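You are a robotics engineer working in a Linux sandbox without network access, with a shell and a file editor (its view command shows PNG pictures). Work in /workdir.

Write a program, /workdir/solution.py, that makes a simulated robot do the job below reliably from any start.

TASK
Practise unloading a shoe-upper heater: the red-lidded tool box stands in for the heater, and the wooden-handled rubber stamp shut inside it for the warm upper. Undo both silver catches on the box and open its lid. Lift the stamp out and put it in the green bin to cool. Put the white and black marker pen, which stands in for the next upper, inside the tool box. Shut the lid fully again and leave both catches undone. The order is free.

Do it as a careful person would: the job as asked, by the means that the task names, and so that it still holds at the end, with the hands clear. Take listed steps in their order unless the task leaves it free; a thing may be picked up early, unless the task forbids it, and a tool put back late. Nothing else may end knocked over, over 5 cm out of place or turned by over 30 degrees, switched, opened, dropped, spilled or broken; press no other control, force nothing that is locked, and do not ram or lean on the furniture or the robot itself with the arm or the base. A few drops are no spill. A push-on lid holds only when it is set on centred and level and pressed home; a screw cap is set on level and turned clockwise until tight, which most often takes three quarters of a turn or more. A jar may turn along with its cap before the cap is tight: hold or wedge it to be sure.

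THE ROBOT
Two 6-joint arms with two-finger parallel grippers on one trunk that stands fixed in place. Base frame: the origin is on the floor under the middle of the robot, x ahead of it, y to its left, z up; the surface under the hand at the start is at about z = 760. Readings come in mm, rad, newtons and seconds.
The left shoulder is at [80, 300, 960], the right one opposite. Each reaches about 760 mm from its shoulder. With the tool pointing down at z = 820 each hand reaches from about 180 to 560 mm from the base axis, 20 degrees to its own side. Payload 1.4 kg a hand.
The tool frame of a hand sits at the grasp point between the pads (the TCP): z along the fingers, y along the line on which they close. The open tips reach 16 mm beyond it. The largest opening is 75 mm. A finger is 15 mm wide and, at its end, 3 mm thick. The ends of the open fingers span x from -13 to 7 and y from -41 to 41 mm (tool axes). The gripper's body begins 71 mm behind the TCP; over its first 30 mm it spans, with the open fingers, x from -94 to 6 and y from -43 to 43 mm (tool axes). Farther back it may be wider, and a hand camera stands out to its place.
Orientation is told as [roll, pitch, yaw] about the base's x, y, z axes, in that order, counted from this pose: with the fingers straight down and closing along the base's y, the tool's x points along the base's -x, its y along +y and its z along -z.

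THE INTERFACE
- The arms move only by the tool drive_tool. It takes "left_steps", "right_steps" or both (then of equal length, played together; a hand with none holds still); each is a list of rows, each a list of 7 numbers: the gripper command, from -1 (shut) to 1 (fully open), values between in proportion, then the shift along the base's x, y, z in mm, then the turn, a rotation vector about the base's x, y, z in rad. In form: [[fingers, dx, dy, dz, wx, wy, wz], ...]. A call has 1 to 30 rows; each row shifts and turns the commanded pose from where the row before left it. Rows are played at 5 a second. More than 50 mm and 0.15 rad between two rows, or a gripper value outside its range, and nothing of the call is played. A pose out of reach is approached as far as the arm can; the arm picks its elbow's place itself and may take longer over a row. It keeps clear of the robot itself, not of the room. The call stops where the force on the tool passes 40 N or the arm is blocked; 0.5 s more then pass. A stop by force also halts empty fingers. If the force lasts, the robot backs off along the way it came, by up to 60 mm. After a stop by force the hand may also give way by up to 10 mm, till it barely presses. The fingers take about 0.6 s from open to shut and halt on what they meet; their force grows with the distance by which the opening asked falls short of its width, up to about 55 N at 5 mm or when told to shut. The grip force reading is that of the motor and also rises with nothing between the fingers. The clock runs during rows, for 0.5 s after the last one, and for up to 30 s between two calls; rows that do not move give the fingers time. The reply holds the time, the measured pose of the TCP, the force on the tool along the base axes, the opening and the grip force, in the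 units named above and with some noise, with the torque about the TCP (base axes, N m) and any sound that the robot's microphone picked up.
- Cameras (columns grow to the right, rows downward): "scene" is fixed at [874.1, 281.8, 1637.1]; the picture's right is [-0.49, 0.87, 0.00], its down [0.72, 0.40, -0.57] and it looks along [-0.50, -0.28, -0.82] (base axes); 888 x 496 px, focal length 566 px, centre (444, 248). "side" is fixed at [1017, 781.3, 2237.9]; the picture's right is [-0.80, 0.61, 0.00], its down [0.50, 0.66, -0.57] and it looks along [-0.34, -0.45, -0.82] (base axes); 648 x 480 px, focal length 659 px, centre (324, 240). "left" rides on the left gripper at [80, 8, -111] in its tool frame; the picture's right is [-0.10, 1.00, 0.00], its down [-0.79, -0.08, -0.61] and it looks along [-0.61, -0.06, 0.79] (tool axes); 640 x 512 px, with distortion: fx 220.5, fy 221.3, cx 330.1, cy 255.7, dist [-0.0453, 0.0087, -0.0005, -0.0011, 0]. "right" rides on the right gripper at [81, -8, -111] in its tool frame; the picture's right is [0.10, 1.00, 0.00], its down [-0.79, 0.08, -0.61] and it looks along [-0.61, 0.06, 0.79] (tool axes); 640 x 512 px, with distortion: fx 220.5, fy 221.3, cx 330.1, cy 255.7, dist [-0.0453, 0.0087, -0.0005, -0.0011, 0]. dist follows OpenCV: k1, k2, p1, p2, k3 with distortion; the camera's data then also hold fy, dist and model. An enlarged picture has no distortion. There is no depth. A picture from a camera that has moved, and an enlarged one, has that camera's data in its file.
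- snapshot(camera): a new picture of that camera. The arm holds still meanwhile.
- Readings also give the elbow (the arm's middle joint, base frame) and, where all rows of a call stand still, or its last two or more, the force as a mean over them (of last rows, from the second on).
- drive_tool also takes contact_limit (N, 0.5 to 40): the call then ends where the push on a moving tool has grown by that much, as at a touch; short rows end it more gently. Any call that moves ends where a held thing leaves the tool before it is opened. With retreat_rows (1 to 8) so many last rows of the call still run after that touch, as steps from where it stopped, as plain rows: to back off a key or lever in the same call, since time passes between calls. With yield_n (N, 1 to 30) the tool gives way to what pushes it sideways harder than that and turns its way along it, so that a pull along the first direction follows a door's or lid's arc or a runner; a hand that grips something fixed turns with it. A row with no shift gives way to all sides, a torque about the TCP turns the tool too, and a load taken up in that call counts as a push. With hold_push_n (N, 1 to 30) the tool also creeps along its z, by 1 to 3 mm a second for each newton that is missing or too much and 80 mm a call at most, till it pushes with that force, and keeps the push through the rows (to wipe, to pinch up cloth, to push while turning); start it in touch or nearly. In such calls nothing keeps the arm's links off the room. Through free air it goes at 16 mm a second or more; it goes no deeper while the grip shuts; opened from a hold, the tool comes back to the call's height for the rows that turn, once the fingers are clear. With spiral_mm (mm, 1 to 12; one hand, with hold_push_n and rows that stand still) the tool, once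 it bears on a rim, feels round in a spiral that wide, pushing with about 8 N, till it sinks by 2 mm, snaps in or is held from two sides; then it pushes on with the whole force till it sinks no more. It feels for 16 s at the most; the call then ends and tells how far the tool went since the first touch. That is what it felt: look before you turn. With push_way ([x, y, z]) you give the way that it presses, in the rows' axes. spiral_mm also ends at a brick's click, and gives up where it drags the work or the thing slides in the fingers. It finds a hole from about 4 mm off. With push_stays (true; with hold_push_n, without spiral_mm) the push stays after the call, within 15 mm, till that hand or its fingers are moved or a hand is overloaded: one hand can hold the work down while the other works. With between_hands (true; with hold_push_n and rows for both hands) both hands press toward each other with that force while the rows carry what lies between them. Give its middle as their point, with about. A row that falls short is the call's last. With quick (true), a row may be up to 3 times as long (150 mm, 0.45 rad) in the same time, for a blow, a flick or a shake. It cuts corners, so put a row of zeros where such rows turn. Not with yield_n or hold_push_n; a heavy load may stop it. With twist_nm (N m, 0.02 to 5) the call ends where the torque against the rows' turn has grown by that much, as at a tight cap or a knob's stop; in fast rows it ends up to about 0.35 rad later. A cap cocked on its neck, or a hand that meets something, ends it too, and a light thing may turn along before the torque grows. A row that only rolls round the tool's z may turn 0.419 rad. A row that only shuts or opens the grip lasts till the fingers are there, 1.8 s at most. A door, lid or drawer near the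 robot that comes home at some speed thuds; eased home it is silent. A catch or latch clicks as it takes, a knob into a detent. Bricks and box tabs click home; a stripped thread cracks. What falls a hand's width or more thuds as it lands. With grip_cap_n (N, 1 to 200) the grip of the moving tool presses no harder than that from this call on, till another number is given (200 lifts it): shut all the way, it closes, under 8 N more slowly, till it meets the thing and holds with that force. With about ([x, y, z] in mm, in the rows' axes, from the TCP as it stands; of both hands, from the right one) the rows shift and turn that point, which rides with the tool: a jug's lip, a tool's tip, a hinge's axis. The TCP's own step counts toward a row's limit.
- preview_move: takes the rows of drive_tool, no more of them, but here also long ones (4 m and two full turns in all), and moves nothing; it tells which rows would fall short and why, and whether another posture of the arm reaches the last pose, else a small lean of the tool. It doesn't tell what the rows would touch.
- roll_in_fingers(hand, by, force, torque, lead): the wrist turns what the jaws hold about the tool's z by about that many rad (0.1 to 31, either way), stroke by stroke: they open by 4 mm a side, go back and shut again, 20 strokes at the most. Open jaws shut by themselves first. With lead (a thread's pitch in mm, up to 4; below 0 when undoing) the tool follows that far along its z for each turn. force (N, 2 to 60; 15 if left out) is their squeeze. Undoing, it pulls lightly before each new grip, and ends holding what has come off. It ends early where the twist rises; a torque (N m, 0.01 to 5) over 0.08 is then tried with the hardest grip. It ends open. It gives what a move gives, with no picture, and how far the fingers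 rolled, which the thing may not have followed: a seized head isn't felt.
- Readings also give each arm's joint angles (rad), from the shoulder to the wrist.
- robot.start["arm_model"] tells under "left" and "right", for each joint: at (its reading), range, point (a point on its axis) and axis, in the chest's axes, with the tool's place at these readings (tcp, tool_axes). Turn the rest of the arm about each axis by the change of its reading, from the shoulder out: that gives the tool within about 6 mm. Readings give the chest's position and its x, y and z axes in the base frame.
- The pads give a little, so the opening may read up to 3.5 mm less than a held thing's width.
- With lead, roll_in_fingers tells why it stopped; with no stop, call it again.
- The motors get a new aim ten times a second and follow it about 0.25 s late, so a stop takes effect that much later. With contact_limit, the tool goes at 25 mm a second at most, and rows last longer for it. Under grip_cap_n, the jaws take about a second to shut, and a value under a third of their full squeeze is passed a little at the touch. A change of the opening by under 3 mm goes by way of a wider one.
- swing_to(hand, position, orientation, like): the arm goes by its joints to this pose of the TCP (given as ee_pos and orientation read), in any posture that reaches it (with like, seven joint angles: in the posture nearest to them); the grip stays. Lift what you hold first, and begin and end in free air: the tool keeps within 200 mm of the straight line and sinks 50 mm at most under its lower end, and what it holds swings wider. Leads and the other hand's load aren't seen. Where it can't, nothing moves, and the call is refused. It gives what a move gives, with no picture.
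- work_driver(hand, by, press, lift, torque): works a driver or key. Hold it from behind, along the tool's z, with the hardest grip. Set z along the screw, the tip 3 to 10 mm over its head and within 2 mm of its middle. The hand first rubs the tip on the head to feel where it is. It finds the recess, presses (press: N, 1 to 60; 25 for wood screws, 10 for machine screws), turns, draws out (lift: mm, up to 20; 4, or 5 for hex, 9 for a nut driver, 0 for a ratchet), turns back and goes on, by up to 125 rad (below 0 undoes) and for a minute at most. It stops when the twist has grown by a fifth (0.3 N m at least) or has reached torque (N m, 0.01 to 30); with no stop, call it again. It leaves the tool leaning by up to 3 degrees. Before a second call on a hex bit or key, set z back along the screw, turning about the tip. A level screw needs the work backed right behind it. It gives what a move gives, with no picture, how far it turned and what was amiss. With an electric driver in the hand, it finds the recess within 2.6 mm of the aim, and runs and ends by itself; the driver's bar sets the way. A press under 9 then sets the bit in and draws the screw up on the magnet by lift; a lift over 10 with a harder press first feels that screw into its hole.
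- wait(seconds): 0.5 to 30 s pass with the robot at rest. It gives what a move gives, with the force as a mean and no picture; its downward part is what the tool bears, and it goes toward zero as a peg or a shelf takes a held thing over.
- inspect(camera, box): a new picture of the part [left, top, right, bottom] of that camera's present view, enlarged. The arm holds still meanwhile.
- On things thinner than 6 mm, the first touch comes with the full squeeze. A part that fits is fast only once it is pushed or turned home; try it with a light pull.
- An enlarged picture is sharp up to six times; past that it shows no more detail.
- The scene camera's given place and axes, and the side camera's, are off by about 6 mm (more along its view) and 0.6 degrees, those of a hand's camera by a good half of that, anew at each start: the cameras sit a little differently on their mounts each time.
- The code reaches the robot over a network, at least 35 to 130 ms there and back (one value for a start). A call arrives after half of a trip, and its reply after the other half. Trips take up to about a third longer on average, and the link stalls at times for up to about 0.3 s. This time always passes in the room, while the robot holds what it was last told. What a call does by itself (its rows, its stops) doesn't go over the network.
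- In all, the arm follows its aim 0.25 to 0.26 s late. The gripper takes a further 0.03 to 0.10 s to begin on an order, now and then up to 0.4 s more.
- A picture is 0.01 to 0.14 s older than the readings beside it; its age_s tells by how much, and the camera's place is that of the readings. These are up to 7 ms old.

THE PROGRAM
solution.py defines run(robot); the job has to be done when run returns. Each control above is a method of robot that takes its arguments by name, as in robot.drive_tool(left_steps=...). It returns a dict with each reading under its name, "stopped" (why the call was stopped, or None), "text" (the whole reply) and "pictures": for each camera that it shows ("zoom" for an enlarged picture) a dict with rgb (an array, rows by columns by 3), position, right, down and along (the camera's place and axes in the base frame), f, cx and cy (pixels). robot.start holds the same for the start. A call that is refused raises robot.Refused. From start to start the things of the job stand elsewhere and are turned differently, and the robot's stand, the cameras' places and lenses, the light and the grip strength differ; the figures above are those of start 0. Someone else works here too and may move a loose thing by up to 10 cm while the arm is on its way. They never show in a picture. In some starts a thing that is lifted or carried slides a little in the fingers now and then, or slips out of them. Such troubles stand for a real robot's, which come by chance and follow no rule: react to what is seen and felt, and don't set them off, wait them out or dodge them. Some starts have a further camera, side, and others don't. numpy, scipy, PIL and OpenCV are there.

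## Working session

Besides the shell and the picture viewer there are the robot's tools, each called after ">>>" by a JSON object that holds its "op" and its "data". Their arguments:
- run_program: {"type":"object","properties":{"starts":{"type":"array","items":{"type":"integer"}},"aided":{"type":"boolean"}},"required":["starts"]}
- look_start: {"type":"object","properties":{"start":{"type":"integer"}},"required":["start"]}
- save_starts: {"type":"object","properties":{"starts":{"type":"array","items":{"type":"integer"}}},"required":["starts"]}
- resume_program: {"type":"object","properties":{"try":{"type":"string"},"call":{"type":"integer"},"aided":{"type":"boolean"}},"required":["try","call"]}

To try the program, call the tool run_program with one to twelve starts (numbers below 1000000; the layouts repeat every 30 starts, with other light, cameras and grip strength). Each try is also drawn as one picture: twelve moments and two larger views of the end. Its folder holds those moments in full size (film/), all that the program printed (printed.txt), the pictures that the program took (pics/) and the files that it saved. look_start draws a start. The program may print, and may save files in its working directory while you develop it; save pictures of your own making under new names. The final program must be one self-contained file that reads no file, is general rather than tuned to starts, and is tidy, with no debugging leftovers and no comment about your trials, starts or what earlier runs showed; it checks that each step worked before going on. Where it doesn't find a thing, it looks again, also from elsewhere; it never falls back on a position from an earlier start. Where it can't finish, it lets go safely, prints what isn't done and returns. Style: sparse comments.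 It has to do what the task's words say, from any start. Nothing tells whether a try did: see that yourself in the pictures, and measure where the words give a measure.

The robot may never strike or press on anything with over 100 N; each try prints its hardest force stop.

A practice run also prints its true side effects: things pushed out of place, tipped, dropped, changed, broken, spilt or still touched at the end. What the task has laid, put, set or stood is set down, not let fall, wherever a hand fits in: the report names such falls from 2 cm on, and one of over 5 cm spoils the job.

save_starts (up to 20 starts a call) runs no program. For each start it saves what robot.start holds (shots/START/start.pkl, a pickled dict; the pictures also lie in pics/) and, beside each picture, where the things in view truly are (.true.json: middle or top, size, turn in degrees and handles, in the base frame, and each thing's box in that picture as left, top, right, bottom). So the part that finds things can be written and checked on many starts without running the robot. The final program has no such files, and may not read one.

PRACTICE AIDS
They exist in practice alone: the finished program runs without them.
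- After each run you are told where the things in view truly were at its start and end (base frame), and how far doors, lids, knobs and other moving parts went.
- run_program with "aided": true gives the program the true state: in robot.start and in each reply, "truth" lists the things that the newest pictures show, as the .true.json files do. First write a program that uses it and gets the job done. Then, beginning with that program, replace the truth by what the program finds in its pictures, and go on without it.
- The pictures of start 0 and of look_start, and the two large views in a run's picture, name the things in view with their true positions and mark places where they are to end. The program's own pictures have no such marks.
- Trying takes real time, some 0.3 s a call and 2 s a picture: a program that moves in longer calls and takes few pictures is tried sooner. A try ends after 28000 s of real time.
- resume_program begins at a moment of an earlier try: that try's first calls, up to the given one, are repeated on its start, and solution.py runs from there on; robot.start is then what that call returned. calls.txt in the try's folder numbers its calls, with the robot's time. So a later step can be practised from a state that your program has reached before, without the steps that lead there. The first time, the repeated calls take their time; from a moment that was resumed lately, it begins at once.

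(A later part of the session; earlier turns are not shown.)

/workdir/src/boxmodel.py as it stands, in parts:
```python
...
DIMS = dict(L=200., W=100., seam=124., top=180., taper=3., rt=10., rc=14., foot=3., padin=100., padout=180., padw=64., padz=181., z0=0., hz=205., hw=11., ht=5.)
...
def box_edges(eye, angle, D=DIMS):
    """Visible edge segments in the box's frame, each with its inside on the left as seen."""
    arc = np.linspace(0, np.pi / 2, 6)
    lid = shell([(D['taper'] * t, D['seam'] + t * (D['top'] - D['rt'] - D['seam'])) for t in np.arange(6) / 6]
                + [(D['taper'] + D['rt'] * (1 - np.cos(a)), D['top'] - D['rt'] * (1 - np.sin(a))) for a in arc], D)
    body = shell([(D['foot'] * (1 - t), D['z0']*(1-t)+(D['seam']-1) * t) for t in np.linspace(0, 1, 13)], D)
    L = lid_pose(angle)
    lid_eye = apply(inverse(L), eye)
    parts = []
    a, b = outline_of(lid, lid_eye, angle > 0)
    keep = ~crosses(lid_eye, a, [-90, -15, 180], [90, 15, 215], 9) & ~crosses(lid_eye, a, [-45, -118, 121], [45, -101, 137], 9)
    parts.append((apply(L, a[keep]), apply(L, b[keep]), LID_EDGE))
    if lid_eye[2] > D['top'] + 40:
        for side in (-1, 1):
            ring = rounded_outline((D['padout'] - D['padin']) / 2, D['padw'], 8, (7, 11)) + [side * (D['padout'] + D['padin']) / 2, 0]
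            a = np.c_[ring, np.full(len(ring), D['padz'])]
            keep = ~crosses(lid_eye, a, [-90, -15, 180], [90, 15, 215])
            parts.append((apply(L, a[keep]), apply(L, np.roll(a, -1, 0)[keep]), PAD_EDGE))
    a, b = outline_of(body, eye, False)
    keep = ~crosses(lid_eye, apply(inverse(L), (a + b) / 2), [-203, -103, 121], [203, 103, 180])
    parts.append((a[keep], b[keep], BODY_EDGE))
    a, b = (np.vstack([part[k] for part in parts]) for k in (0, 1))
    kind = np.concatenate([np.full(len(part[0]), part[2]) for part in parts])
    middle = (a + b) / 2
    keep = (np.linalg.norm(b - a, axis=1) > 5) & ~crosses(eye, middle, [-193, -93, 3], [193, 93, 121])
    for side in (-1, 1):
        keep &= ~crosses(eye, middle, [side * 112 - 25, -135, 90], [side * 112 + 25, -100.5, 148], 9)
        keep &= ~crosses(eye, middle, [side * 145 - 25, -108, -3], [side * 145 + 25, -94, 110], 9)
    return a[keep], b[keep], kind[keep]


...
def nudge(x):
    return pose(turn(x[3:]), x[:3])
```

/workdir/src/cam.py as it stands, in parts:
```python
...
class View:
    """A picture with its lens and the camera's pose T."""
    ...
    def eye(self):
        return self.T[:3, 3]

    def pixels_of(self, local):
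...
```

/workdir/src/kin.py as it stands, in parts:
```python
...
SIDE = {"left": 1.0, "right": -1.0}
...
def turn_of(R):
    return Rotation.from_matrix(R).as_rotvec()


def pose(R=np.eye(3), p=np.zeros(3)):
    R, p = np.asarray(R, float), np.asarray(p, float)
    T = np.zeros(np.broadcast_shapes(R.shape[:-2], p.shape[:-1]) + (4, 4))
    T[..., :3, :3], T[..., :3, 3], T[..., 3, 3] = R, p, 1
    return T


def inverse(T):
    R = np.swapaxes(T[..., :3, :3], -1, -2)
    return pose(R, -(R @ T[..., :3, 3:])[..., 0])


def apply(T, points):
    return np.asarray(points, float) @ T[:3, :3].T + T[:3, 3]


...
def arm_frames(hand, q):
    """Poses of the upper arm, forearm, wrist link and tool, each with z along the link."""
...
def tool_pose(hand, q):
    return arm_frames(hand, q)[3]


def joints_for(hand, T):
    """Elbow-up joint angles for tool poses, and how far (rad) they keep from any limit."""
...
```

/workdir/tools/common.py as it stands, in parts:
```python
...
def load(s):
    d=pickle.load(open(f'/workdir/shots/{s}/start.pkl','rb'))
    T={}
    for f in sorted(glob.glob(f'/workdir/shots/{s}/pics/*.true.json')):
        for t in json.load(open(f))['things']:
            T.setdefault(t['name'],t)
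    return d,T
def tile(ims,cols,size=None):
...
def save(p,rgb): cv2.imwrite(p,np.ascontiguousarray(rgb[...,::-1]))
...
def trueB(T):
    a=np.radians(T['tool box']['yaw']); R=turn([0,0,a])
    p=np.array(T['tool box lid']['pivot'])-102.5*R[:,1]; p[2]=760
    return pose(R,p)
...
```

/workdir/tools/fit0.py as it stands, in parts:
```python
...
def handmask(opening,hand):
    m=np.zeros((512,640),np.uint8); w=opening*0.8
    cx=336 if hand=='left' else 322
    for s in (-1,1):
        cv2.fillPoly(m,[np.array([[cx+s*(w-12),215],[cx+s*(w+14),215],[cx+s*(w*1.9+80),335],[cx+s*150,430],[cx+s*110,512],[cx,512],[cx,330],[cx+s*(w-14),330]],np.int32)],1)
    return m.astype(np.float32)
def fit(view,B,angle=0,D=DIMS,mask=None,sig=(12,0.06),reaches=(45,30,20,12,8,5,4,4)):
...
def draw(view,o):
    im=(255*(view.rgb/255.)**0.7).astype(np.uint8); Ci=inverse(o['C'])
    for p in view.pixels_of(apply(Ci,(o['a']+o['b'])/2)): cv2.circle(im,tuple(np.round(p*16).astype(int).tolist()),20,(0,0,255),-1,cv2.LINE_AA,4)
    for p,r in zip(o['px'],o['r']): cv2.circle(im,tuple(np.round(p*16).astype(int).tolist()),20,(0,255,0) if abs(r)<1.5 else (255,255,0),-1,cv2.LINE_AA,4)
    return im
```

>>> {"op": "run_program", "data": {"starts": [0,13,19,27], "aided": true}}

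```text
start 0: the program ran to its end; ended at 159 s after 138 calls; force stops 0; side effects: none; picture: runs/008_start0/film.png
truly, at the start (base frame, mm): left tool box catch middle [574.0, 220.0, 880.0], turned to 0.1 degrees (shut 0.0, open 80.0); right tool box catch middle [416.0, 62.0, 880.0], turned to 0.1 degrees (shut 0.0, open 80.0); tool box lid middle [575.0, 62.0, 927.0], turned to -0.0 degrees (shut 0.0, open 105.0); rubber stamp middle [541.0, 25.0, 803.0], turned -135.0 degrees; counting bin middle [359.0, -173.0, 795.0], turned -143.0 degrees; marker pen middle [551.0, -180.0, 769.0], turned -131.0 degrees; tool box middle [575.0, 62.0, 821.0], turned -135.0 degrees; ink pad middle [438.0, -368.0, 768.0], turned -135.0 degrees; battery fan speed dial middle [582.0, -469.0, 807.0], turned to 0.0 degrees (shut 0.0, open 120.0); paper packing slip middle [161.0, -210.0, 760.0], its own corners [[173.0, -120.0, 761.0], [72.0, -228.0, 760.0], [148.0, -300.0, 760.0], [249.0, -192.0, 761.0]], 100% lying open; battery fan middle [576.0, -539.0, 959.0], turned 175.0 degrees; battery fan vanes middle [579.0, -497.0, 1025.0], turned to 0.0 degrees (shut 0.0, open 180.0); reject bin middle [732.0, -414.0, 805.0], turned -135.0 degrees; rusty small nut middle [728.0, -438.0, 769.0], turned -90.0 degrees; small washer middle [778.0, -273.0, 765.0], turned -106.0 degrees; small washer middle [788.0, -302.0, 765.0], turned -113.0 degrees
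truly, at the end (base frame, mm): left tool box catch middle [574.0, 220.0, 880.0], turned to 0.1 degrees (shut 0.0, open 80.0); right tool box catch middle [416.0, 62.0, 880.0], turned to 0.1 degrees (shut 0.0, open 80.0); tool box lid middle [575.0, 62.0, 927.0], turned to -0.0 degrees (shut 0.0, open 105.0); counting bin middle [359.0, -173.0, 795.0], turned -143.0 degrees; marker pen middle [551.0, -180.0, 769.0], turned -131.0 degrees; tool box middle [575.0, 62.0, 821.0], turned -135.0 degrees; ink pad middle [438.0, -368.0, 768.0], turned -135.0 degrees; battery fan vanes middle [579.0, -497.0, 1025.0], turned to 0.0 degrees (shut 0.0, open 180.0); paper packing slip middle [161.0, -210.0, 760.0], its own corners [[173.0, -120.0, 761.0], [72.0, -228.0, 760.0], [148.0, -300.0, 760.0], [249.0, -192.0, 761.0]], 100% lying open; battery fan speed dial middle [582.0, -469.0, 807.0], turned to 0.0 degrees (shut 0.0, open 120.0); battery fan middle [576.0, -539.0, 959.0], turned 175.0 degrees; reject bin middle [732.0, -414.0, 805.0], turned -135.0 degrees; rusty small nut middle [728.0, -438.0, 769.0], turned -90.0 degrees; rusty lock nut middle [746.0, -400.0, 770.0], turned -115.0 degrees
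truly, parts that move: left tool box catch turns from 0 (shut) to 80 (open) degrees: 0.1 at the start, 0.1 to 0.1 on the way, 0.1 at the end; right tool box catch turns from 0 (shut) to 80 (open) degrees: 0.1 at the start, 0.1 to 0.1 on the way, 0.1 at the end; tool box lid turns from 0 (shut) to 105 (open) degrees: -0 at the start, -0 to -0 on the way, -0 at the end; battery fan speed dial turns from 0 (shut) to 120 (open) degrees: 0 at the start, 0 to 0 on the way, 0 at the end; battery fan vanes turns from 0 (shut) to 180 (open) degrees: 0 at the start, 0 to 0 on the way, 0 at the end
left 189 22
right 143 22

start 13: the program ran to its end; ended at 163 s after 141 calls; force stops 0; side effects: none; picture: runs/008_start13/film.png
truly, at the start (base frame, mm): left tool box catch middle [504.0, 220.0, 880.0], turned to 0.1 degrees (shut 0.0, open 80.0); right tool box catch middle [345.0, 62.0, 880.0], turned to 0.1 degrees (shut 0.0, open 80.0); tool box lid middle [504.0, 62.0, 927.0], turned to -0.0 degrees (shut 0.0, open 105.0); counting bin middle [291.0, -165.0, 795.0], turned -57.0 degrees; marker pen middle [506.0, -213.0, 769.0], turned 51.0 degrees; tool box middle [504.0, 62.0, 821.0], turned -135.0 degrees; ink pad middle [368.0, -368.0, 768.0], turned -135.0 degrees; battery fan speed dial middle [511.0, -469.0, 807.0], turned to 0.0 degrees (shut 0.0, open 120.0); battery fan middle [505.0, -539.0, 959.0], turned 175.0 degrees; battery fan vanes middle [509.0, -497.0, 1025.0], turned to 0.0 degrees (shut 0.0, open 180.0); reject bin middle [661.0, -414.0, 805.0], turned -135.0 degrees; rusty small nut middle [658.0, -438.0, 769.0], turned -90.0 degrees; paper packing slip middle [90.0, -210.0, 760.0], its own corners [[102.0, -120.0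, 761.0], [1.0, -228.0, 760.0], [78.0, -300.0, 760.0], [179.0, -192.0, 761.0]], 100% lying open; small washer bin middle [774.0, -301.0, 805.0], turned -135.0 degrees; washer middle [830.0, 256.0, 772.0], turned -34.0 degrees; washer middle [831.0, 264.0, 771.0], turned 71.0 degrees
truly, at the end (base frame, mm): left tool box catch middle [504.0, 220.0, 880.0], turned to 0.1 degrees (shut 0.0, open 80.0); right tool box catch middle [345.0, 62.0, 880.0], turned to 0.1 degrees (shut 0.0, open 80.0); tool box lid middle [504.0, 62.0, 927.0], turned to -0.0 degrees (shut 0.0, open 105.0); counting bin middle [291.0, -165.0, 795.0], turned -57.0 degrees; marker pen middle [506.0, -213.0, 769.0], turned 51.0 degrees; tool box middle [504.0, 62.0, 821.0], turned -135.0 degrees; ink pad middle [368.0, -368.0, 768.0], turned -135.0 degrees; battery fan vanes middle [509.0, -497.0, 1025.0], turned to 0.0 degrees (shut 0.0, open 180.0); battery fan speed dial middle [511.0, -469.0, 807.0], turned to 0.0 degrees (shut 0.0, open 120.0); battery fan middle [505.0, -539.0, 959.0], turned 175.0 degrees; paper packing slip middle [90.0, -210.0, 760.0], its own corners [[102.0, -120.0, 761.0], [1.0, -228.0, 760.0], [78.0, -300.0, 760.0], [179.0, -192.0, 761.0]], 100% lying open; reject bin middle [661.0, -414.0, 805.0], turned -135.0 degrees; rusty small nut middle [658.0, -438.0, 769.0], turned -90.0 degrees; rusty lock nut middle [675.0, -400.0, 770.0], turned -115.0 degrees
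truly, parts that move: left tool box catch turns from 0 (shut) to 80 (open) degrees: 0.1 at the start, 0.1 to 0.1 on the way, 0.1 at the end; right tool box catch turns from 0 (shut) to 80 (open) degrees: 0.1 at the start, 0.1 to 0.1 on the way, 0.1 at the end; tool box lid turns from 0 (shut) to 105 (open) degrees: -0 at the start, -0 to -0 on the way, -0 at the end; battery fan speed dial turns from 0 (shut) to 120 (open) degrees: 0 at the start, 0 to 0 on the way, 0 at the end; battery fan vanes turns from 0 (shut) to 180 (open) degrees: 0 at the start, 0 to 0 on the way, 0 at the end
left 129 23
right 111 22

start 19: the program ran to its end; ended at 170 s after 138 calls; force stops 0; side effects: none; picture: runs/008_start19/film.png
truly, at the start (base frame, mm): left tool box catch middle [610.0, 256.0, 880.0], turned to 0.1 degrees (shut 0.0, open 80.0); right tool box catch middle [451.0, 97.0, 880.0], turned to 0.1 degrees (shut 0.0, open 80.0); tool box lid middle [610.0, 97.0, 927.0], turned to -0.0 degrees (shut 0.0, open 105.0); counting bin middle [411.0, -110.0, 795.0], turned -132.0 degrees; marker pen middle [626.0, -182.0, 769.0], turned -5.0 degrees; tool box middle [610.0, 97.0, 821.0], turned -135.0 degrees; ink pad middle [474.0, -332.0, 768.0], turned -135.0 degrees; paper packing slip middle [196.0, -175.0, 760.0], its own corners [[208.0, -85.0, 761.0], [107.0, -193.0, 760.0], [184.0, -265.0, 760.0], [285.0, -156.0, 761.0]], 100% lying open; battery fan speed dial middle [617.0, -433.0, 807.0], turned to 0.0 degrees (shut 0.0, open 120.0); battery fan middle [611.0, -503.0, 959.0], turned 175.0 degrees; battery fan vanes middle [615.0, -462.0, 1025.0], turned to 0.0 degrees (shut 0.0, open 180.0); reject bin middle [767.0, -378.0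, 805.0], turned -135.0 degrees; rusty small nut middle [764.0, -403.0, 769.0], turned -90.0 degrees; rusty lock nut middle [781.0, -364.0, 770.0], turned -115.0 degrees; small washer middle [814.0, -238.0, 765.0], turned -106.0 degrees; small washer middle [823.0, -267.0, 765.0], turned -113.0 degrees
truly, at the end (base frame, mm): left tool box catch middle [610.0, 256.0, 880.0], turned to 0.1 degrees (shut 0.0, open 80.0); right tool box catch middle [451.0, 97.0, 880.0], turned to 0.1 degrees (shut 0.0, open 80.0); tool box lid middle [610.0, 97.0, 927.0], turned to -0.0 degrees (shut 0.0, open 105.0); counting bin middle [411.0, -110.0, 795.0], turned -132.0 degrees; marker pen middle [626.0, -182.0, 769.0], turned -5.0 degrees; tool box middle [610.0, 97.0, 821.0], turned -135.0 degrees; ink pad middle [474.0, -332.0, 768.0], turned -135.0 degrees; battery fan vanes middle [615.0, -462.0, 1025.0], turned to 0.0 degrees (shut 0.0, open 180.0); paper packing slip middle [196.0, -175.0, 760.0], its own corners [[208.0, -85.0, 761.0], [107.0, -193.0, 760.0], [184.0, -265.0, 760.0], [285.0, -156.0, 761.0]], 100% lying open; battery fan speed dial middle [617.0, -433.0, 807.0], turned to 0.0 degrees (shut 0.0, open 120.0); battery fan middle [611.0, -503.0, 959.0], turned 175.0 degrees
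truly, parts that move: left tool box catch turns from 0 (shut) to 80 (open) degrees: 0.1 at the start, 0.1 to 0.1 on the way, 0.1 at the end; right tool box catch turns from 0 (shut) to 80 (open) degrees: 0.1 at the start, 0.1 to 0.1 on the way, 0.1 at the end; tool box lid turns from 0 (shut) to 105 (open) degrees: -0 at the start, -0 to -0 on the way, -0 at the end; battery fan speed dial turns from 0 (shut) to 120 (open) degrees: 0 at the start, 0 to 0 on the way, 0 at the end; battery fan vanes turns from 0 (shut) to 180 (open) degrees: 0 at the start, 0 to 0 on the way, 0 at the end
left 226 22
right 141 22

start 27: the program ran to its end; ended at 157 s after 138 calls; force stops 0; side effects: none; picture: runs/008_start27/film.png
truly, at the start (base frame, mm): left tool box catch middle [450.0, 162.0, 880.0], turned to 0.1 degrees (shut 0.0, open 80.0); right tool box catch middle [450.0, -62.0, 880.0], turned to 0.1 degrees (shut 0.0, open 80.0); tool box lid middle [563.0, 50.0, 927.0], turned to -0.0 degrees (shut 0.0, open 105.0); counting bin middle [486.0, -267.0, 795.0], turned -129.0 degrees; marker pen middle [735.0, -92.0, 769.0], turned -125.0 degrees; tool box middle [562.0, 50.0, 821.0], turned -90.0 degrees; paper packing slip middle [462.0, -435.0, 760.0], its own corners [[407.0, -363.0, 761.0], [412.0, -511.0, 760.0], [517.0, -507.0, 760.0], [512.0, -359.0, 761.0]], 100% lying open; ink pad middle [770.0, -350.0, 768.0], turned -90.0 degrees; washer middle [633.0, 464.0, 772.0], turned -119.0 degrees; washer middle [667.0, 449.0, 770.0], turned -127.0 degrees; washer middle [659.0, 472.0, 772.0], turned 106.0 degrees; washer middle [644.0, 508.0, 770.0], turned -50.0 degrees; washer middle [691.0, 417.0, 771.0], turned 115.0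 degrees; washer middle [671.0, 504.0, 770.0], turned 23.0 degrees; washer middle [655.0, 531.0, 771.0], turned 153.0 degrees; washer middle [698.0, 444.0, 768.0], turned -146.0 degrees
truly, at the end (base frame, mm): left tool box catch middle [450.0, 162.0, 880.0], turned to 0.1 degrees (shut 0.0, open 80.0); right tool box catch middle [450.0, -62.0, 880.0], turned to 0.1 degrees (shut 0.0, open 80.0); tool box lid middle [563.0, 50.0, 927.0], turned to -0.0 degrees (shut 0.0, open 105.0); counting bin middle [486.0, -267.0, 795.0], turned -129.0 degrees; marker pen middle [735.0, -92.0, 769.0], turned -125.0 degrees; tool box middle [562.0, 50.0, 821.0], turned -90.0 degrees; paper packing slip middle [462.0, -435.0, 760.0], its own corners [[407.0, -363.0, 761.0], [412.0, -511.0, 760.0], [517.0, -507.0, 760.0], [512.0, -359.0, 761.0]], 100% lying open; washer middle [633.0, 464.0, 772.0], turned -119.0 degrees; ink pad middle [770.0, -350.0, 768.0], turned -90.0 degrees; washer middle [647.0, 433.0, 771.0], turned -77.0 degrees; washer middle [643.0, 442.0, 768.0], turned 35.0 degrees; washer middle [651.0, 425.0, 771.0], turned 116.0 degrees
truly, parts that move: left tool box catch turns from 0 (shut) to 80 (open) degrees: 0.1 at the start, 0.1 to 0.1 on the way, 0.1 at the end; right tool box catch turns from 0 (shut) to 80 (open) degrees: 0.1 at the start, 0.1 to 0.1 on the way, 0.1 at the end; tool box lid turns from 0 (shut) to 105 (open) degrees: -0 at the start, -0 to -0 on the way, -0 at the end
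left 170 22
right 160 22
```

```bash
cd /workdir/tools; cat > dims.py <<'E'
from fit0 import *
from scipy.spatial import cKDTree
views=[]
for s in (0,13,19,27):
    B,log=pickle.load(open(f'../runs/008_start{s}/log.pkl','rb'))
    for h,r,p,q1,q0 in log[::2]: views.append((View(p),B,handmask(75,h),(12,0.06),(45,30,20,12,8,5)))
for s in range(0,40,2):
    d,T=load(s)
    for c in ('scene','side'): views.append((View(d['pictures'][c]),trueB(T),None,(5,0.008),(16,10,6,5)))
D=dict(DIMS); keys=['L','W','seam','top','taper','rt','rc','foot','padin','padout','padw','padz','z0']
for it in range(5):
    A=np.zeros((len(keys),)*2); g=np.zeros(len(keys)); st=[]
    for v,B,m,sig,re in views:
        o=fit(v,B,D=D,mask=m,sig=sig,reaches=re[:-1] if it<2 else re)
        if o['n']<0.4*o['shown'] or o['n']<40: continue
        st.append((o['n']/o['shown'],np.median(abs(o['r']))))
        def res(C,M): return ((v.pixels_of(apply(inverse(C),M))-o['px'])*o['nn']).sum(1)
        r=o['r']; Jx=np.stack([(res(o['C']@nudge(e),o['M'])-r)/e.sum() for e in np.diag([.1]*3+[1e-3]*3)],1)
        Jd=[]
        for k in keys:
            D2=dict(D); D2[k]+=0.01
            a,b,kk=box_edges(o['C'][:3,3],0,D2); M2=(a+b)/2
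            dd,i=cKDTree(M2).query(o['M']); Jd.append(np.where(dd<0.05,(res(o['C'],M2[i])-r)/0.01,0))
        Jd=np.stack(Jd,1); s=2 if it<2 else 1; w=1/(1+(r/s)**2)**2/0.5**2/3
        P=np.diag(1/np.array([sig[0]]*3+[sig[1]]*3)**2)
        Hxx=Jx.T@(Jx*w[:,None])+P; Hxd=Jx.T@(Jd*w[:,None]); gx=Jx.T@(w*r)+P@o['x']
        A+=Jd.T@(Jd*w[:,None])-Hxd.T@np.linalg.solve(Hxx,Hxd); g+=Jd.T@(w*r)-Hxd.T@np.linalg.solve(Hxx,gx)
    dx=-np.linalg.solve(A+np.eye(len(keys))*0.1,g)
    for k,x in zip(keys,dx): D[k]+=x
    print(len(st),len(views),np.mean(st,0),{k:round(float(D[k]),1) for k in keys})
E
time python3 dims.py
```

```text
128 129 [0.7  0.54] {'L': 199.7, 'W': 102.8, 'seam': 122.8, 'top': 178.8, 'taper': 2.6, 'rt': 10.5, 'rc': 14.3, 'foot': 6.9, 'padin': 98.7, 'padout': 180.6, 'padw': 65.2, 'padz': 179.0, 'z0': -1.7}
129 129 [0.8  0.27] {'L': 199.9, 'W': 103.8, 'seam': 122.8, 'top': 179.0, 'taper': 2.5, 'rt': 12.1, 'rc': 14.9, 'foot': 8.2, 'padin': 98.7, 'padout': 180.8, 'padw': 65.5, 'padz': 178.6, 'z0': -1.9}
129 129 [0.81 0.2 ] {'L': 200.1, 'W': 104.0, 'seam': 123.2, 'top': 179.6, 'taper': 2.4, 'rt': 13.0, 'rc': 15.2, 'foot': 8.2, 'padin': 98.7, 'padout': 181.0, 'padw': 65.6, 'padz': 178.9, 'z0': -1.5}
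129 129 [0.81 0.19] {'L': 200.1, 'W': 104.1, 'seam': 123.4, 'top': 179.9, 'taper': 2.4, 'rt': 13.5, 'rc': 15.4, 'foot': 8.2, 'padin': 98.7, 'padout': 181.0, 'padw': 65.6, 'padz': 179.0, 'z0': -1.3}
129 129 [0.81 0.19] {'L': 200.1, 'W': 104.1, 'seam': 123.4, 'top': 179.9, 'taper': 2.4, 'rt': 13.6, 'rc': 15.4, 'foot': 8.2, 'padin': 98.7, 'padout': 181.0, 'padw': 65.5, 'padz': 179.0, 'z0': -1.4}
real	1m9.109s
user	1m7.979s
sys	0m0.863s
```

```bash
cd /workdir; sed -i 's/102\.5/106.0/' tools/common.py src/dev.py src/boxmodel.py; sed -i 's/^DIMS = .*/DIMS = dict(L=200., W=104., seam=123.5, top=180., taper=2.4, rt=13.6, rc=15.4, foot=8., padin=98.7, padout=181., padw=65.5, padz=179., z0=-1.)/' src/boxmodel.py
sed -i 's/\[-45, -118, 121\], \[45, -101, 137\]/[-45, -116, 121], [45, -104.5, 137]/; s/\[-203, -103, 121\], \[203, 103, 180\]/[-203, -107, 121], [203, 107, 180]/; s/\[-193, -93, 3\], \[193, 93, 121\]/[-188, -92, 3], [188, 92, 121]/; s/-135, 90\], \[side \* 112 + 25, -100.5, 148\]/-132, 90], [side * 112 + 25, -104.5, 148]/' src/boxmodel.py
cd tools; cat >> fit0.py <<'E'
def calib(s):
    B,log=pickle.load(open(f'/workdir/runs/008_start{s}/log.pkl','rb'))
    return B@pose(p=[0,-3.5,0]),log
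E
sed -i "s/B,log=pickle.load.*/B,log=calib(s)/; s/for it in range(5)/for it in range(2,5)/" dims.py; python3 dims.py
cat > fitall.py <<'E'
from fit0 import *
out=[];ims=[]
for s in (0,13,19,27):
    B,log=calib(s)
    for h,r,p,q1,q0 in log:
        v=View(p); o=fit(v,B,mask=handmask(75,h))
        out.append(dict(s=s,h=h,q=np.delete(r[h+'_joint angles'],2),q1=q1,q0=q0,T=v.T,C=B@o['C'],H=o['H'],n=o['n'],shown=o['shown'],x=o['x'],r=r))
        ims.append((o['n']/o['shown'],draw(v,o)))
pickle.dump(out,open('fits.pkl','wb'))
ims.sort(key=lambda a:a[0]); print(np.array([a[0] for a in ims])[::6])
save('../v/a.png',tile([a[1] for a in ims[:4]+ims[60:62]],3))
E
python3 fitall.py
```

```text
129 129 [0.81 0.2 ] {'L': 200.0, 'W': 104.0, 'seam': 123.3, 'top': 179.9, 'taper': 2.3, 'rt': 13.7, 'rc': 15.3, 'foot': 8.1, 'padin': 98.7, 'padout': 180.9, 'padw': 65.5, 'padz': 178.9, 'z0': -1.2}
129 129 [0.81 0.2 ] {'L': 200.0, 'W': 104.0, 'seam': 123.3, 'top': 180.0, 'taper': 2.3, 'rt': 13.9, 'rc': 15.4, 'foot': 8.1, 'padin': 98.7, 'padout': 180.9, 'padw': 65.5, 'padz': 178.9, 'z0': -1.3}
129 129 [0.81 0.2 ] {'L': 200.0, 'W': 104.1, 'seam': 123.2, 'top': 179.9, 'taper': 2.3, 'rt': 14.0, 'rc': 15.4, 'foot': 8.2, 'padin': 98.7, 'padout': 181.0, 'padw': 65.5, 'padz': 178.8, 'z0': -1.5}
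[0.56 0.69 0.71 0.73 0.74 0.76 0.77 0.78 0.78 0.79 0.8  0.81 0.81 0.82 0.82 0.83 0.84 0.84 0.85 0.85 0.86 0.88 0.88 0.89 0.9  0.91 0.92 0.93 0.95 0.97]
```

View /workdir/v/a.png

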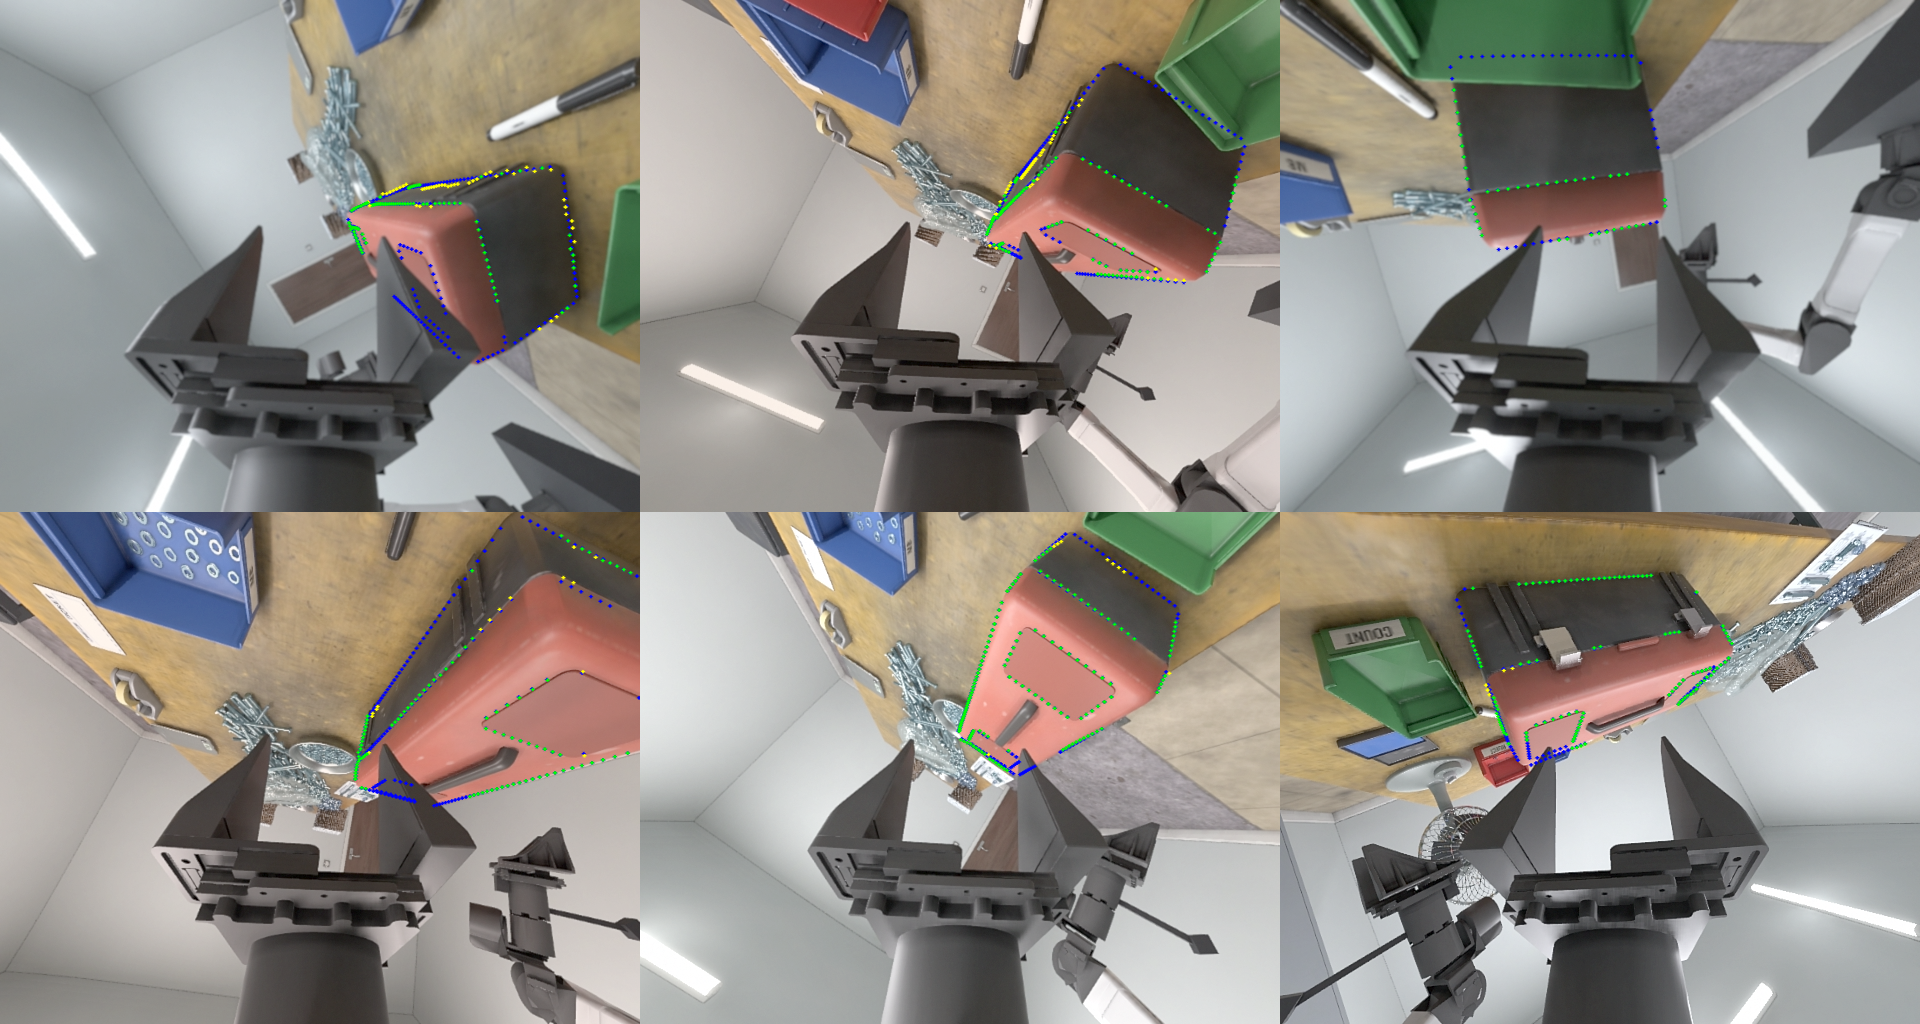

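```bash
cd /workdir/tools; cat > errm.py <<'E'
from fit0 import *
from scipy.optimize import least_squares
F=pickle.load(open('fits.pkl','rb'))
def rd(r,h): return pose(Rotation.from_euler('xyz',r[h+'_orientation']).as_matrix()@np.diag([-1.,1,-1]),r[h+'_ee_pos'])
def pot(h,q):
    u,f,w,t=arm_frames(h,q)
    return 9.81e-3*(1.3*apply(u,[0,0,130])[2]+0.9*apply(f,[-25,0,130])[2]+0.45*apply(w,[-50,0,-10])[2]+0.35*w[2,3]+0.55*apply(t,[-44,0,-90])[2])
def grav(h,q): return np.array([-(pot(h,q+e)-pot(h,q-e))/2e-3 for e in np.eye(6)*1e-3])
for f in F:
    f['M']=inverse(rd(f['r'],f['h']))@f['T']; f['g']=grav(f['h'],f['q']); f['qq']=joints_for(f['h'],rd(f['r'],f['h']))[0]
    S=np.linalg.inv(f['H']+np.diag([1e-4]*3+[1]*3))*4+np.diag([.3**2]*3+[.001**2]*3); f['W']=np.linalg.cholesky(np.linalg.inv(S)).T
def err(f,C):
    E=inverse(f['C'])@C; return np.r_[E[:3,3],turn_of(E[:3,:3])]
models={
 'off':(12,lambda f,x:x[:6],None),
 'off+flex':(18,lambda f,x:x[:6]+x[12:18]*f['g'],None),
 'off+flex+gl':(24,lambda f,x:x[:6]+x[12:18]*f['g']+x[18:24]*np.tanh(f['g']/0.03),None),
 'off+flex+dir':(24,lambda f,x:x[:6]+x[12:18]*f['g']+x[18:24]*np.tanh((f['q1']-f['q0'])/0.03),None),
 'off+flex+base':(24,lambda f,x:x[:6]+x[12:18]*f['g'],lambda x:x[18:24]),
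}
sc=np.array([1,1,1,.01,.01,.01]); tip=np.array([0,-15,150.])
if __name__=='__main__':
  for name,(n,dq,base) in models.items():
    print(name)
    for s in (0,13,19,27):
        for h in SIDE:
            G=[f for f in F if f['s']==s and f['h']==h]
            def C(f,x): return (nudge(base(x)*sc) if base else np.eye(4))@tool_pose(h,f['qq']+np.radians(dq(f,x)))@f['M']@nudge(x[6:12]*sc)
            def res(x): return np.concatenate([f['W']@err(f,C(f,x)) for f in G]+[x[:6]/3,x[6:9]/3,x[9:12]/.5,x[12:]/2])
            o=least_squares(res,np.zeros(n),loss='soft_l1')
            te=np.array([apply(C(f,o.x),tip)-apply(f['C'],tip) for f in G]); t0=np.array([apply(f['T'],tip)-apply(f['C'],tip) for f in G])
            print(' ',s,h[0],int(o.cost),'tip %.1f -> %.1f'%(np.median(np.linalg.norm(t0,axis=1)),np.median(np.linalg.norm(te,axis=1))),'ang %.2f'%np.degrees(np.median([np.linalg.norm(err(f,C(f,o.x))[3:]) for f in G])),np.array2string(o.x if n==12 else o.x[12:],precision=1))
E
time python3 errm.py
```

```text
off
  0 l 91 tip 9.0 -> 3.3 ang 0.47 [-0.6  1.  -0.9  2.5 -0.5 -0.8 -4.9 -2.3  3.7  0.2 -0.   0.1]
  0 r 79 tip 12.6 -> 2.5 ang 0.51 [-0.3  0.8 -0.8  2.2  0.5  0.9  5.1 -3.8  8.5 -0.2 -0.2 -0.2]
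  13 l 116 tip 9.9 -> 3.5 ang 0.47 [ 0.7  0.7 -0.5  1.7  2.3 -4.6  1.7  0.   6.  -0.1  0.2  0.2]
  13 r 86 tip 8.3 -> 2.8 ang 0.46 [-0.3  0.9 -1.1  2.4  1.2  2.1  1.5  0.4  1.2 -0.1  0.3  0.2]
  19 l 57 tip 5.7 -> 2.3 ang 0.52 [-0.7  0.2 -0.2  0.5 -1.1  1.8  1.3 -0.1 -4.3 -0.2  0.8  0.3]
  19 r 60 tip 11.3 -> 3.4 ang 0.71 [  0.7  -0.7   0.7  -1.7   0.5  -4.8   2.4  -1.3 -10.3  -0.4  -0.   -0.1]
  27 l 47 tip 5.0 -> 1.7 ang 0.34 [ 0.7 -0.5  0.8 -1.5  1.7  1.8 -1.4  1.3 -0.1 -0.2  0.3  0.2]
  27 r 61 tip 12.0 -> 2.5 ang 0.38 [ 0.9 -0.7  0.7 -1.9  1.7  3.8 -3.7  2.7 -9.6 -0.5  0.1  0.2]
off+flex
  0 l 80 tip 9.0 -> 3.1 ang 0.48 [-0.  -0.   0.2  0.3  0.1  0. ]
  0 r 54 tip 12.6 -> 2.2 ang 0.47 [-0.  -0.1  0.1  0.1 -1.6  0. ]
  13 l 87 tip 9.9 -> 3.0 ang 0.43 [-0.  -0.1  0.1  0.7 -0.7  0. ]
  13 r 78 tip 8.3 -> 2.3 ang 0.48 [-0.  -0.  -0.   0.5 -0.7  0. ]
  19 l 53 tip 5.7 -> 2.2 ang 0.47 [-0.  -0.   0.   0.2 -0.3  0. ]
  19 r 51 tip 11.3 -> 3.1 ang 0.78 [-0.   0.1  0.   0.3  1.1  0. ]
  27 l 33 tip 5.0 -> 1.7 ang 0.41 [ 0.   0.1 -0.1  0.   0.4  0. ]
  27 r 46 tip 12.0 -> 2.3 ang 0.41 [-0.   0.1 -0.1  0.  -0.1  0. ]
off+flex+gl
  0 l 79 tip 9.0 -> 3.1 ang 0.48 [ 0.  -0.   0.2  0.3  0.   0.   0.   0.3 -0.6  0.7  0.   0. ]
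  0 r 51 tip 12.6 -> 2.1 ang 0.43 [ 0.  -0.1  0.1  0.1 -2.7 -0.  -0.   0.5 -0.5  0.6  0.2  0. ]
  13 l 84 tip 9.9 -> 3.1 ang 0.46 [-0.  -0.1  0.1  0.8 -1.5 -0.   0.   0.4 -0.5  0.4  0.2  0. ]
  13 r 78 tip 8.3 -> 2.4 ang 0.46 [-0.  -0.  -0.   0.5 -1.1 -0.  -0.   0.4 -0.3  0.6  0.1  0. ]
  19 l 52 tip 5.7 -> 2.2 ang 0.47 [ 0.  -0.   0.   0.2 -0.1  0.  -0.   0.2 -0.2  0.1 -0.1  0. ]
  19 r 51 tip 11.3 -> 3.1 ang 0.78 [ 0.   0.1  0.   0.3  1.3  0.  -0.  -0.5  0.3 -0.6 -0.   0. ]
  27 l 32 tip 5.0 -> 1.8 ang 0.40 [-0.   0.1 -0.1  0.1 -0.3  0.  -0.  -0.5  0.5 -0.6  0.1  0. ]
  27 r 45 tip 12.0 -> 2.3 ang 0.40 [ 0.   0.1 -0.   0.  -0.5 -0.   0.  -0.5  0.5 -0.6  0.1  0. ]
off+flex+dir
  0 l 58 tip 9.0 -> 2.6 ang 0.50 [-0.  -0.   0.2  0.1  0.2 -0.  -0.2 -0.1 -0.1 -0.1 -0.  -0. ]
  0 r 37 tip 12.6 -> 1.8 ang 0.47 [ 0.  -0.1  0.   0.4 -0.8  0.  -0.2 -0.  -0.  -0.  -0.1 -0.1]
  13 l 65 tip 9.9 -> 2.5 ang 0.47 [-0.  -0.1  0.2  0.5 -1.  -0.  -0.2 -0.1 -0.  -0.1 -0.1  0. ]
  13 r 64 tip 8.3 -> 2.2 ang 0.48 [ 0.  -0.1 -0.   0.5 -0.7 -0.  -0.1  0.   0.   0.  -0.2 -0.1]
  19 l 38 tip 5.7 -> 2.1 ang 0.46 [ 0.  -0.   0.   0.2  0.  -0.  -0.1 -0.  -0.  -0.  -0.  -0.1]
  19 r 45 tip 11.3 -> 2.9 ang 0.66 [ 0.   0.1  0.   0.2  1.3 -0.  -0.1 -0.  -0.1 -0.   0.  -0.1]
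  27 l 26 tip 5.0 -> 1.9 ang 0.38 [ 0.   0.1 -0.1  0.   0.7 -0.  -0.1 -0.1 -0.  -0.   0.  -0.1]
  27 r 33 tip 12.0 -> 2.5 ang 0.40 [ 0.   0.1 -0.  -0.   0.3 -0.  -0.1 -0.1 -0.   0.  -0.  -0. ]
off+flex+base
  0 l 40 tip 9.0 -> 2.1 ang 0.34 [ 0.   0.1  0.1  0.3  1.4  0.   1.6  3.6 -2.9  0.  -0.5 -5.1]
  0 r 31 tip 12.6 -> 1.4 ang 0.33 [ 0.   0.   0.1  0.1 -0.2 -0.   0.9 -0.6 -1.7 -0.  -0.2  3.3]
  13 l 55 tip 9.9 -> 1.7 ang 0.34 [-0.   0.1  0.1  0.5  0.6  0.   1.2  1.3 -0.7  0.2 -0.9 -5.1]
  13 r 29 tip 8.3 -> 1.2 ang 0.35 [ 0.   0.  -0.1  0.4  0.3  0.   1.5 -1.9 -1.4  0.3 -1.   5.7]
  19 l 38 tip 5.7 -> 1.9 ang 0.34 [ 0.   0.   0.1  0.3  0.1  0.   1.1  9.8 -0.2  0.4 -0.7 -1.8]
  19 r 36 tip 11.3 -> 1.8 ang 0.40 [-0.   0.1  0.1  0.5  1.  -0.   0.6  0.4  1.3  0.2 -1.7  3. ]
  27 l 28 tip 5.0 -> 1.5 ang 0.32 [-0.   0.1  0.   0.1  0.6  0.   0.1 -1.   0.3 -0.1 -0.6 -1. ]
  27 r 35 tip 12.0 -> 1.9 ang 0.28 [ 0.   0.1  0.   0.3  0.3 -0.   0.  -0.3  1.1  0.  -0.7  0.1]
real	0m50.163s
user	0m50.126s
sys	0m0.068s
```

```bash
cd /workdir/tools; cat >> fit0.py <<'E'
def rd(r,h): return pose(Rotation.from_euler('xyz',r[h+'_orientation']).as_matrix()@np.diag([-1.,1,-1]),r[h+'_ee_pos'])
E
python3 -c "
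from fit0 import *
ims=[]
for h in SIDE:
    A=[];Ms=[]
    for s in range(40):
        d,T=load(s); v=View(d['pictures'][h]); A.append(v.rgb); M=inverse(rd(d,h))@v.T; Ms.append(np.r_[M[:3,3],turn_of(M[:3,:3])*100])
    Ms=np.array(Ms); print(h,Ms.mean(0),Ms.std(0))
    for s in (0,13):
        B,log=calib(s); m=np.array([np.r_[M[:3,3],turn_of(M[:3,:3])*100] for M in [inverse(rd(r,h))@View(p).T for hh,r,p,_,_ in log if hh==h]]); print('   ',m.mean(0),m.std(0))
    B,log=calib(27)
    im=np.percentile([p['rgb'] for hh,r,p,_,_ in log if hh==h],80,axis=0).astype(np.uint8)
    im=cv2.resize(im[200:,140:540],None,fx=2.4,fy=2.4,interpolation=cv2.INTER_CUBIC); ims.append(im)
save('../v/a.png',tile(ims,2))
"
```

```text
left [  80.57    7.69 -111.03  -49.62  -54.73  160.18] [0.63 0.63 0.16 0.11 0.12 0.1 ]
    [  80.04    8.1  -110.58  -49.65  -54.69  160.18] [0.56 0.57 0.27 0.15 0.1  0.07]
    [  80.52    7.49 -110.89  -49.72  -54.77  160.25] [0.63 0.39 0.32 0.08 0.1  0.05]
right [  80.63   -7.74 -110.07  -53.35  -48.36  141.56] [0.71 0.64 0.19 0.13 0.1  0.1 ]
    [  80.81   -8.27 -110.53  -53.44  -48.37  141.56] [0.73 0.8  0.4  0.09 0.17 0.07]
    [  80.81   -7.57 -110.57  -53.4   -48.42  141.54] [0.62 0.72 0.26 0.12 0.1  0.06]
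```

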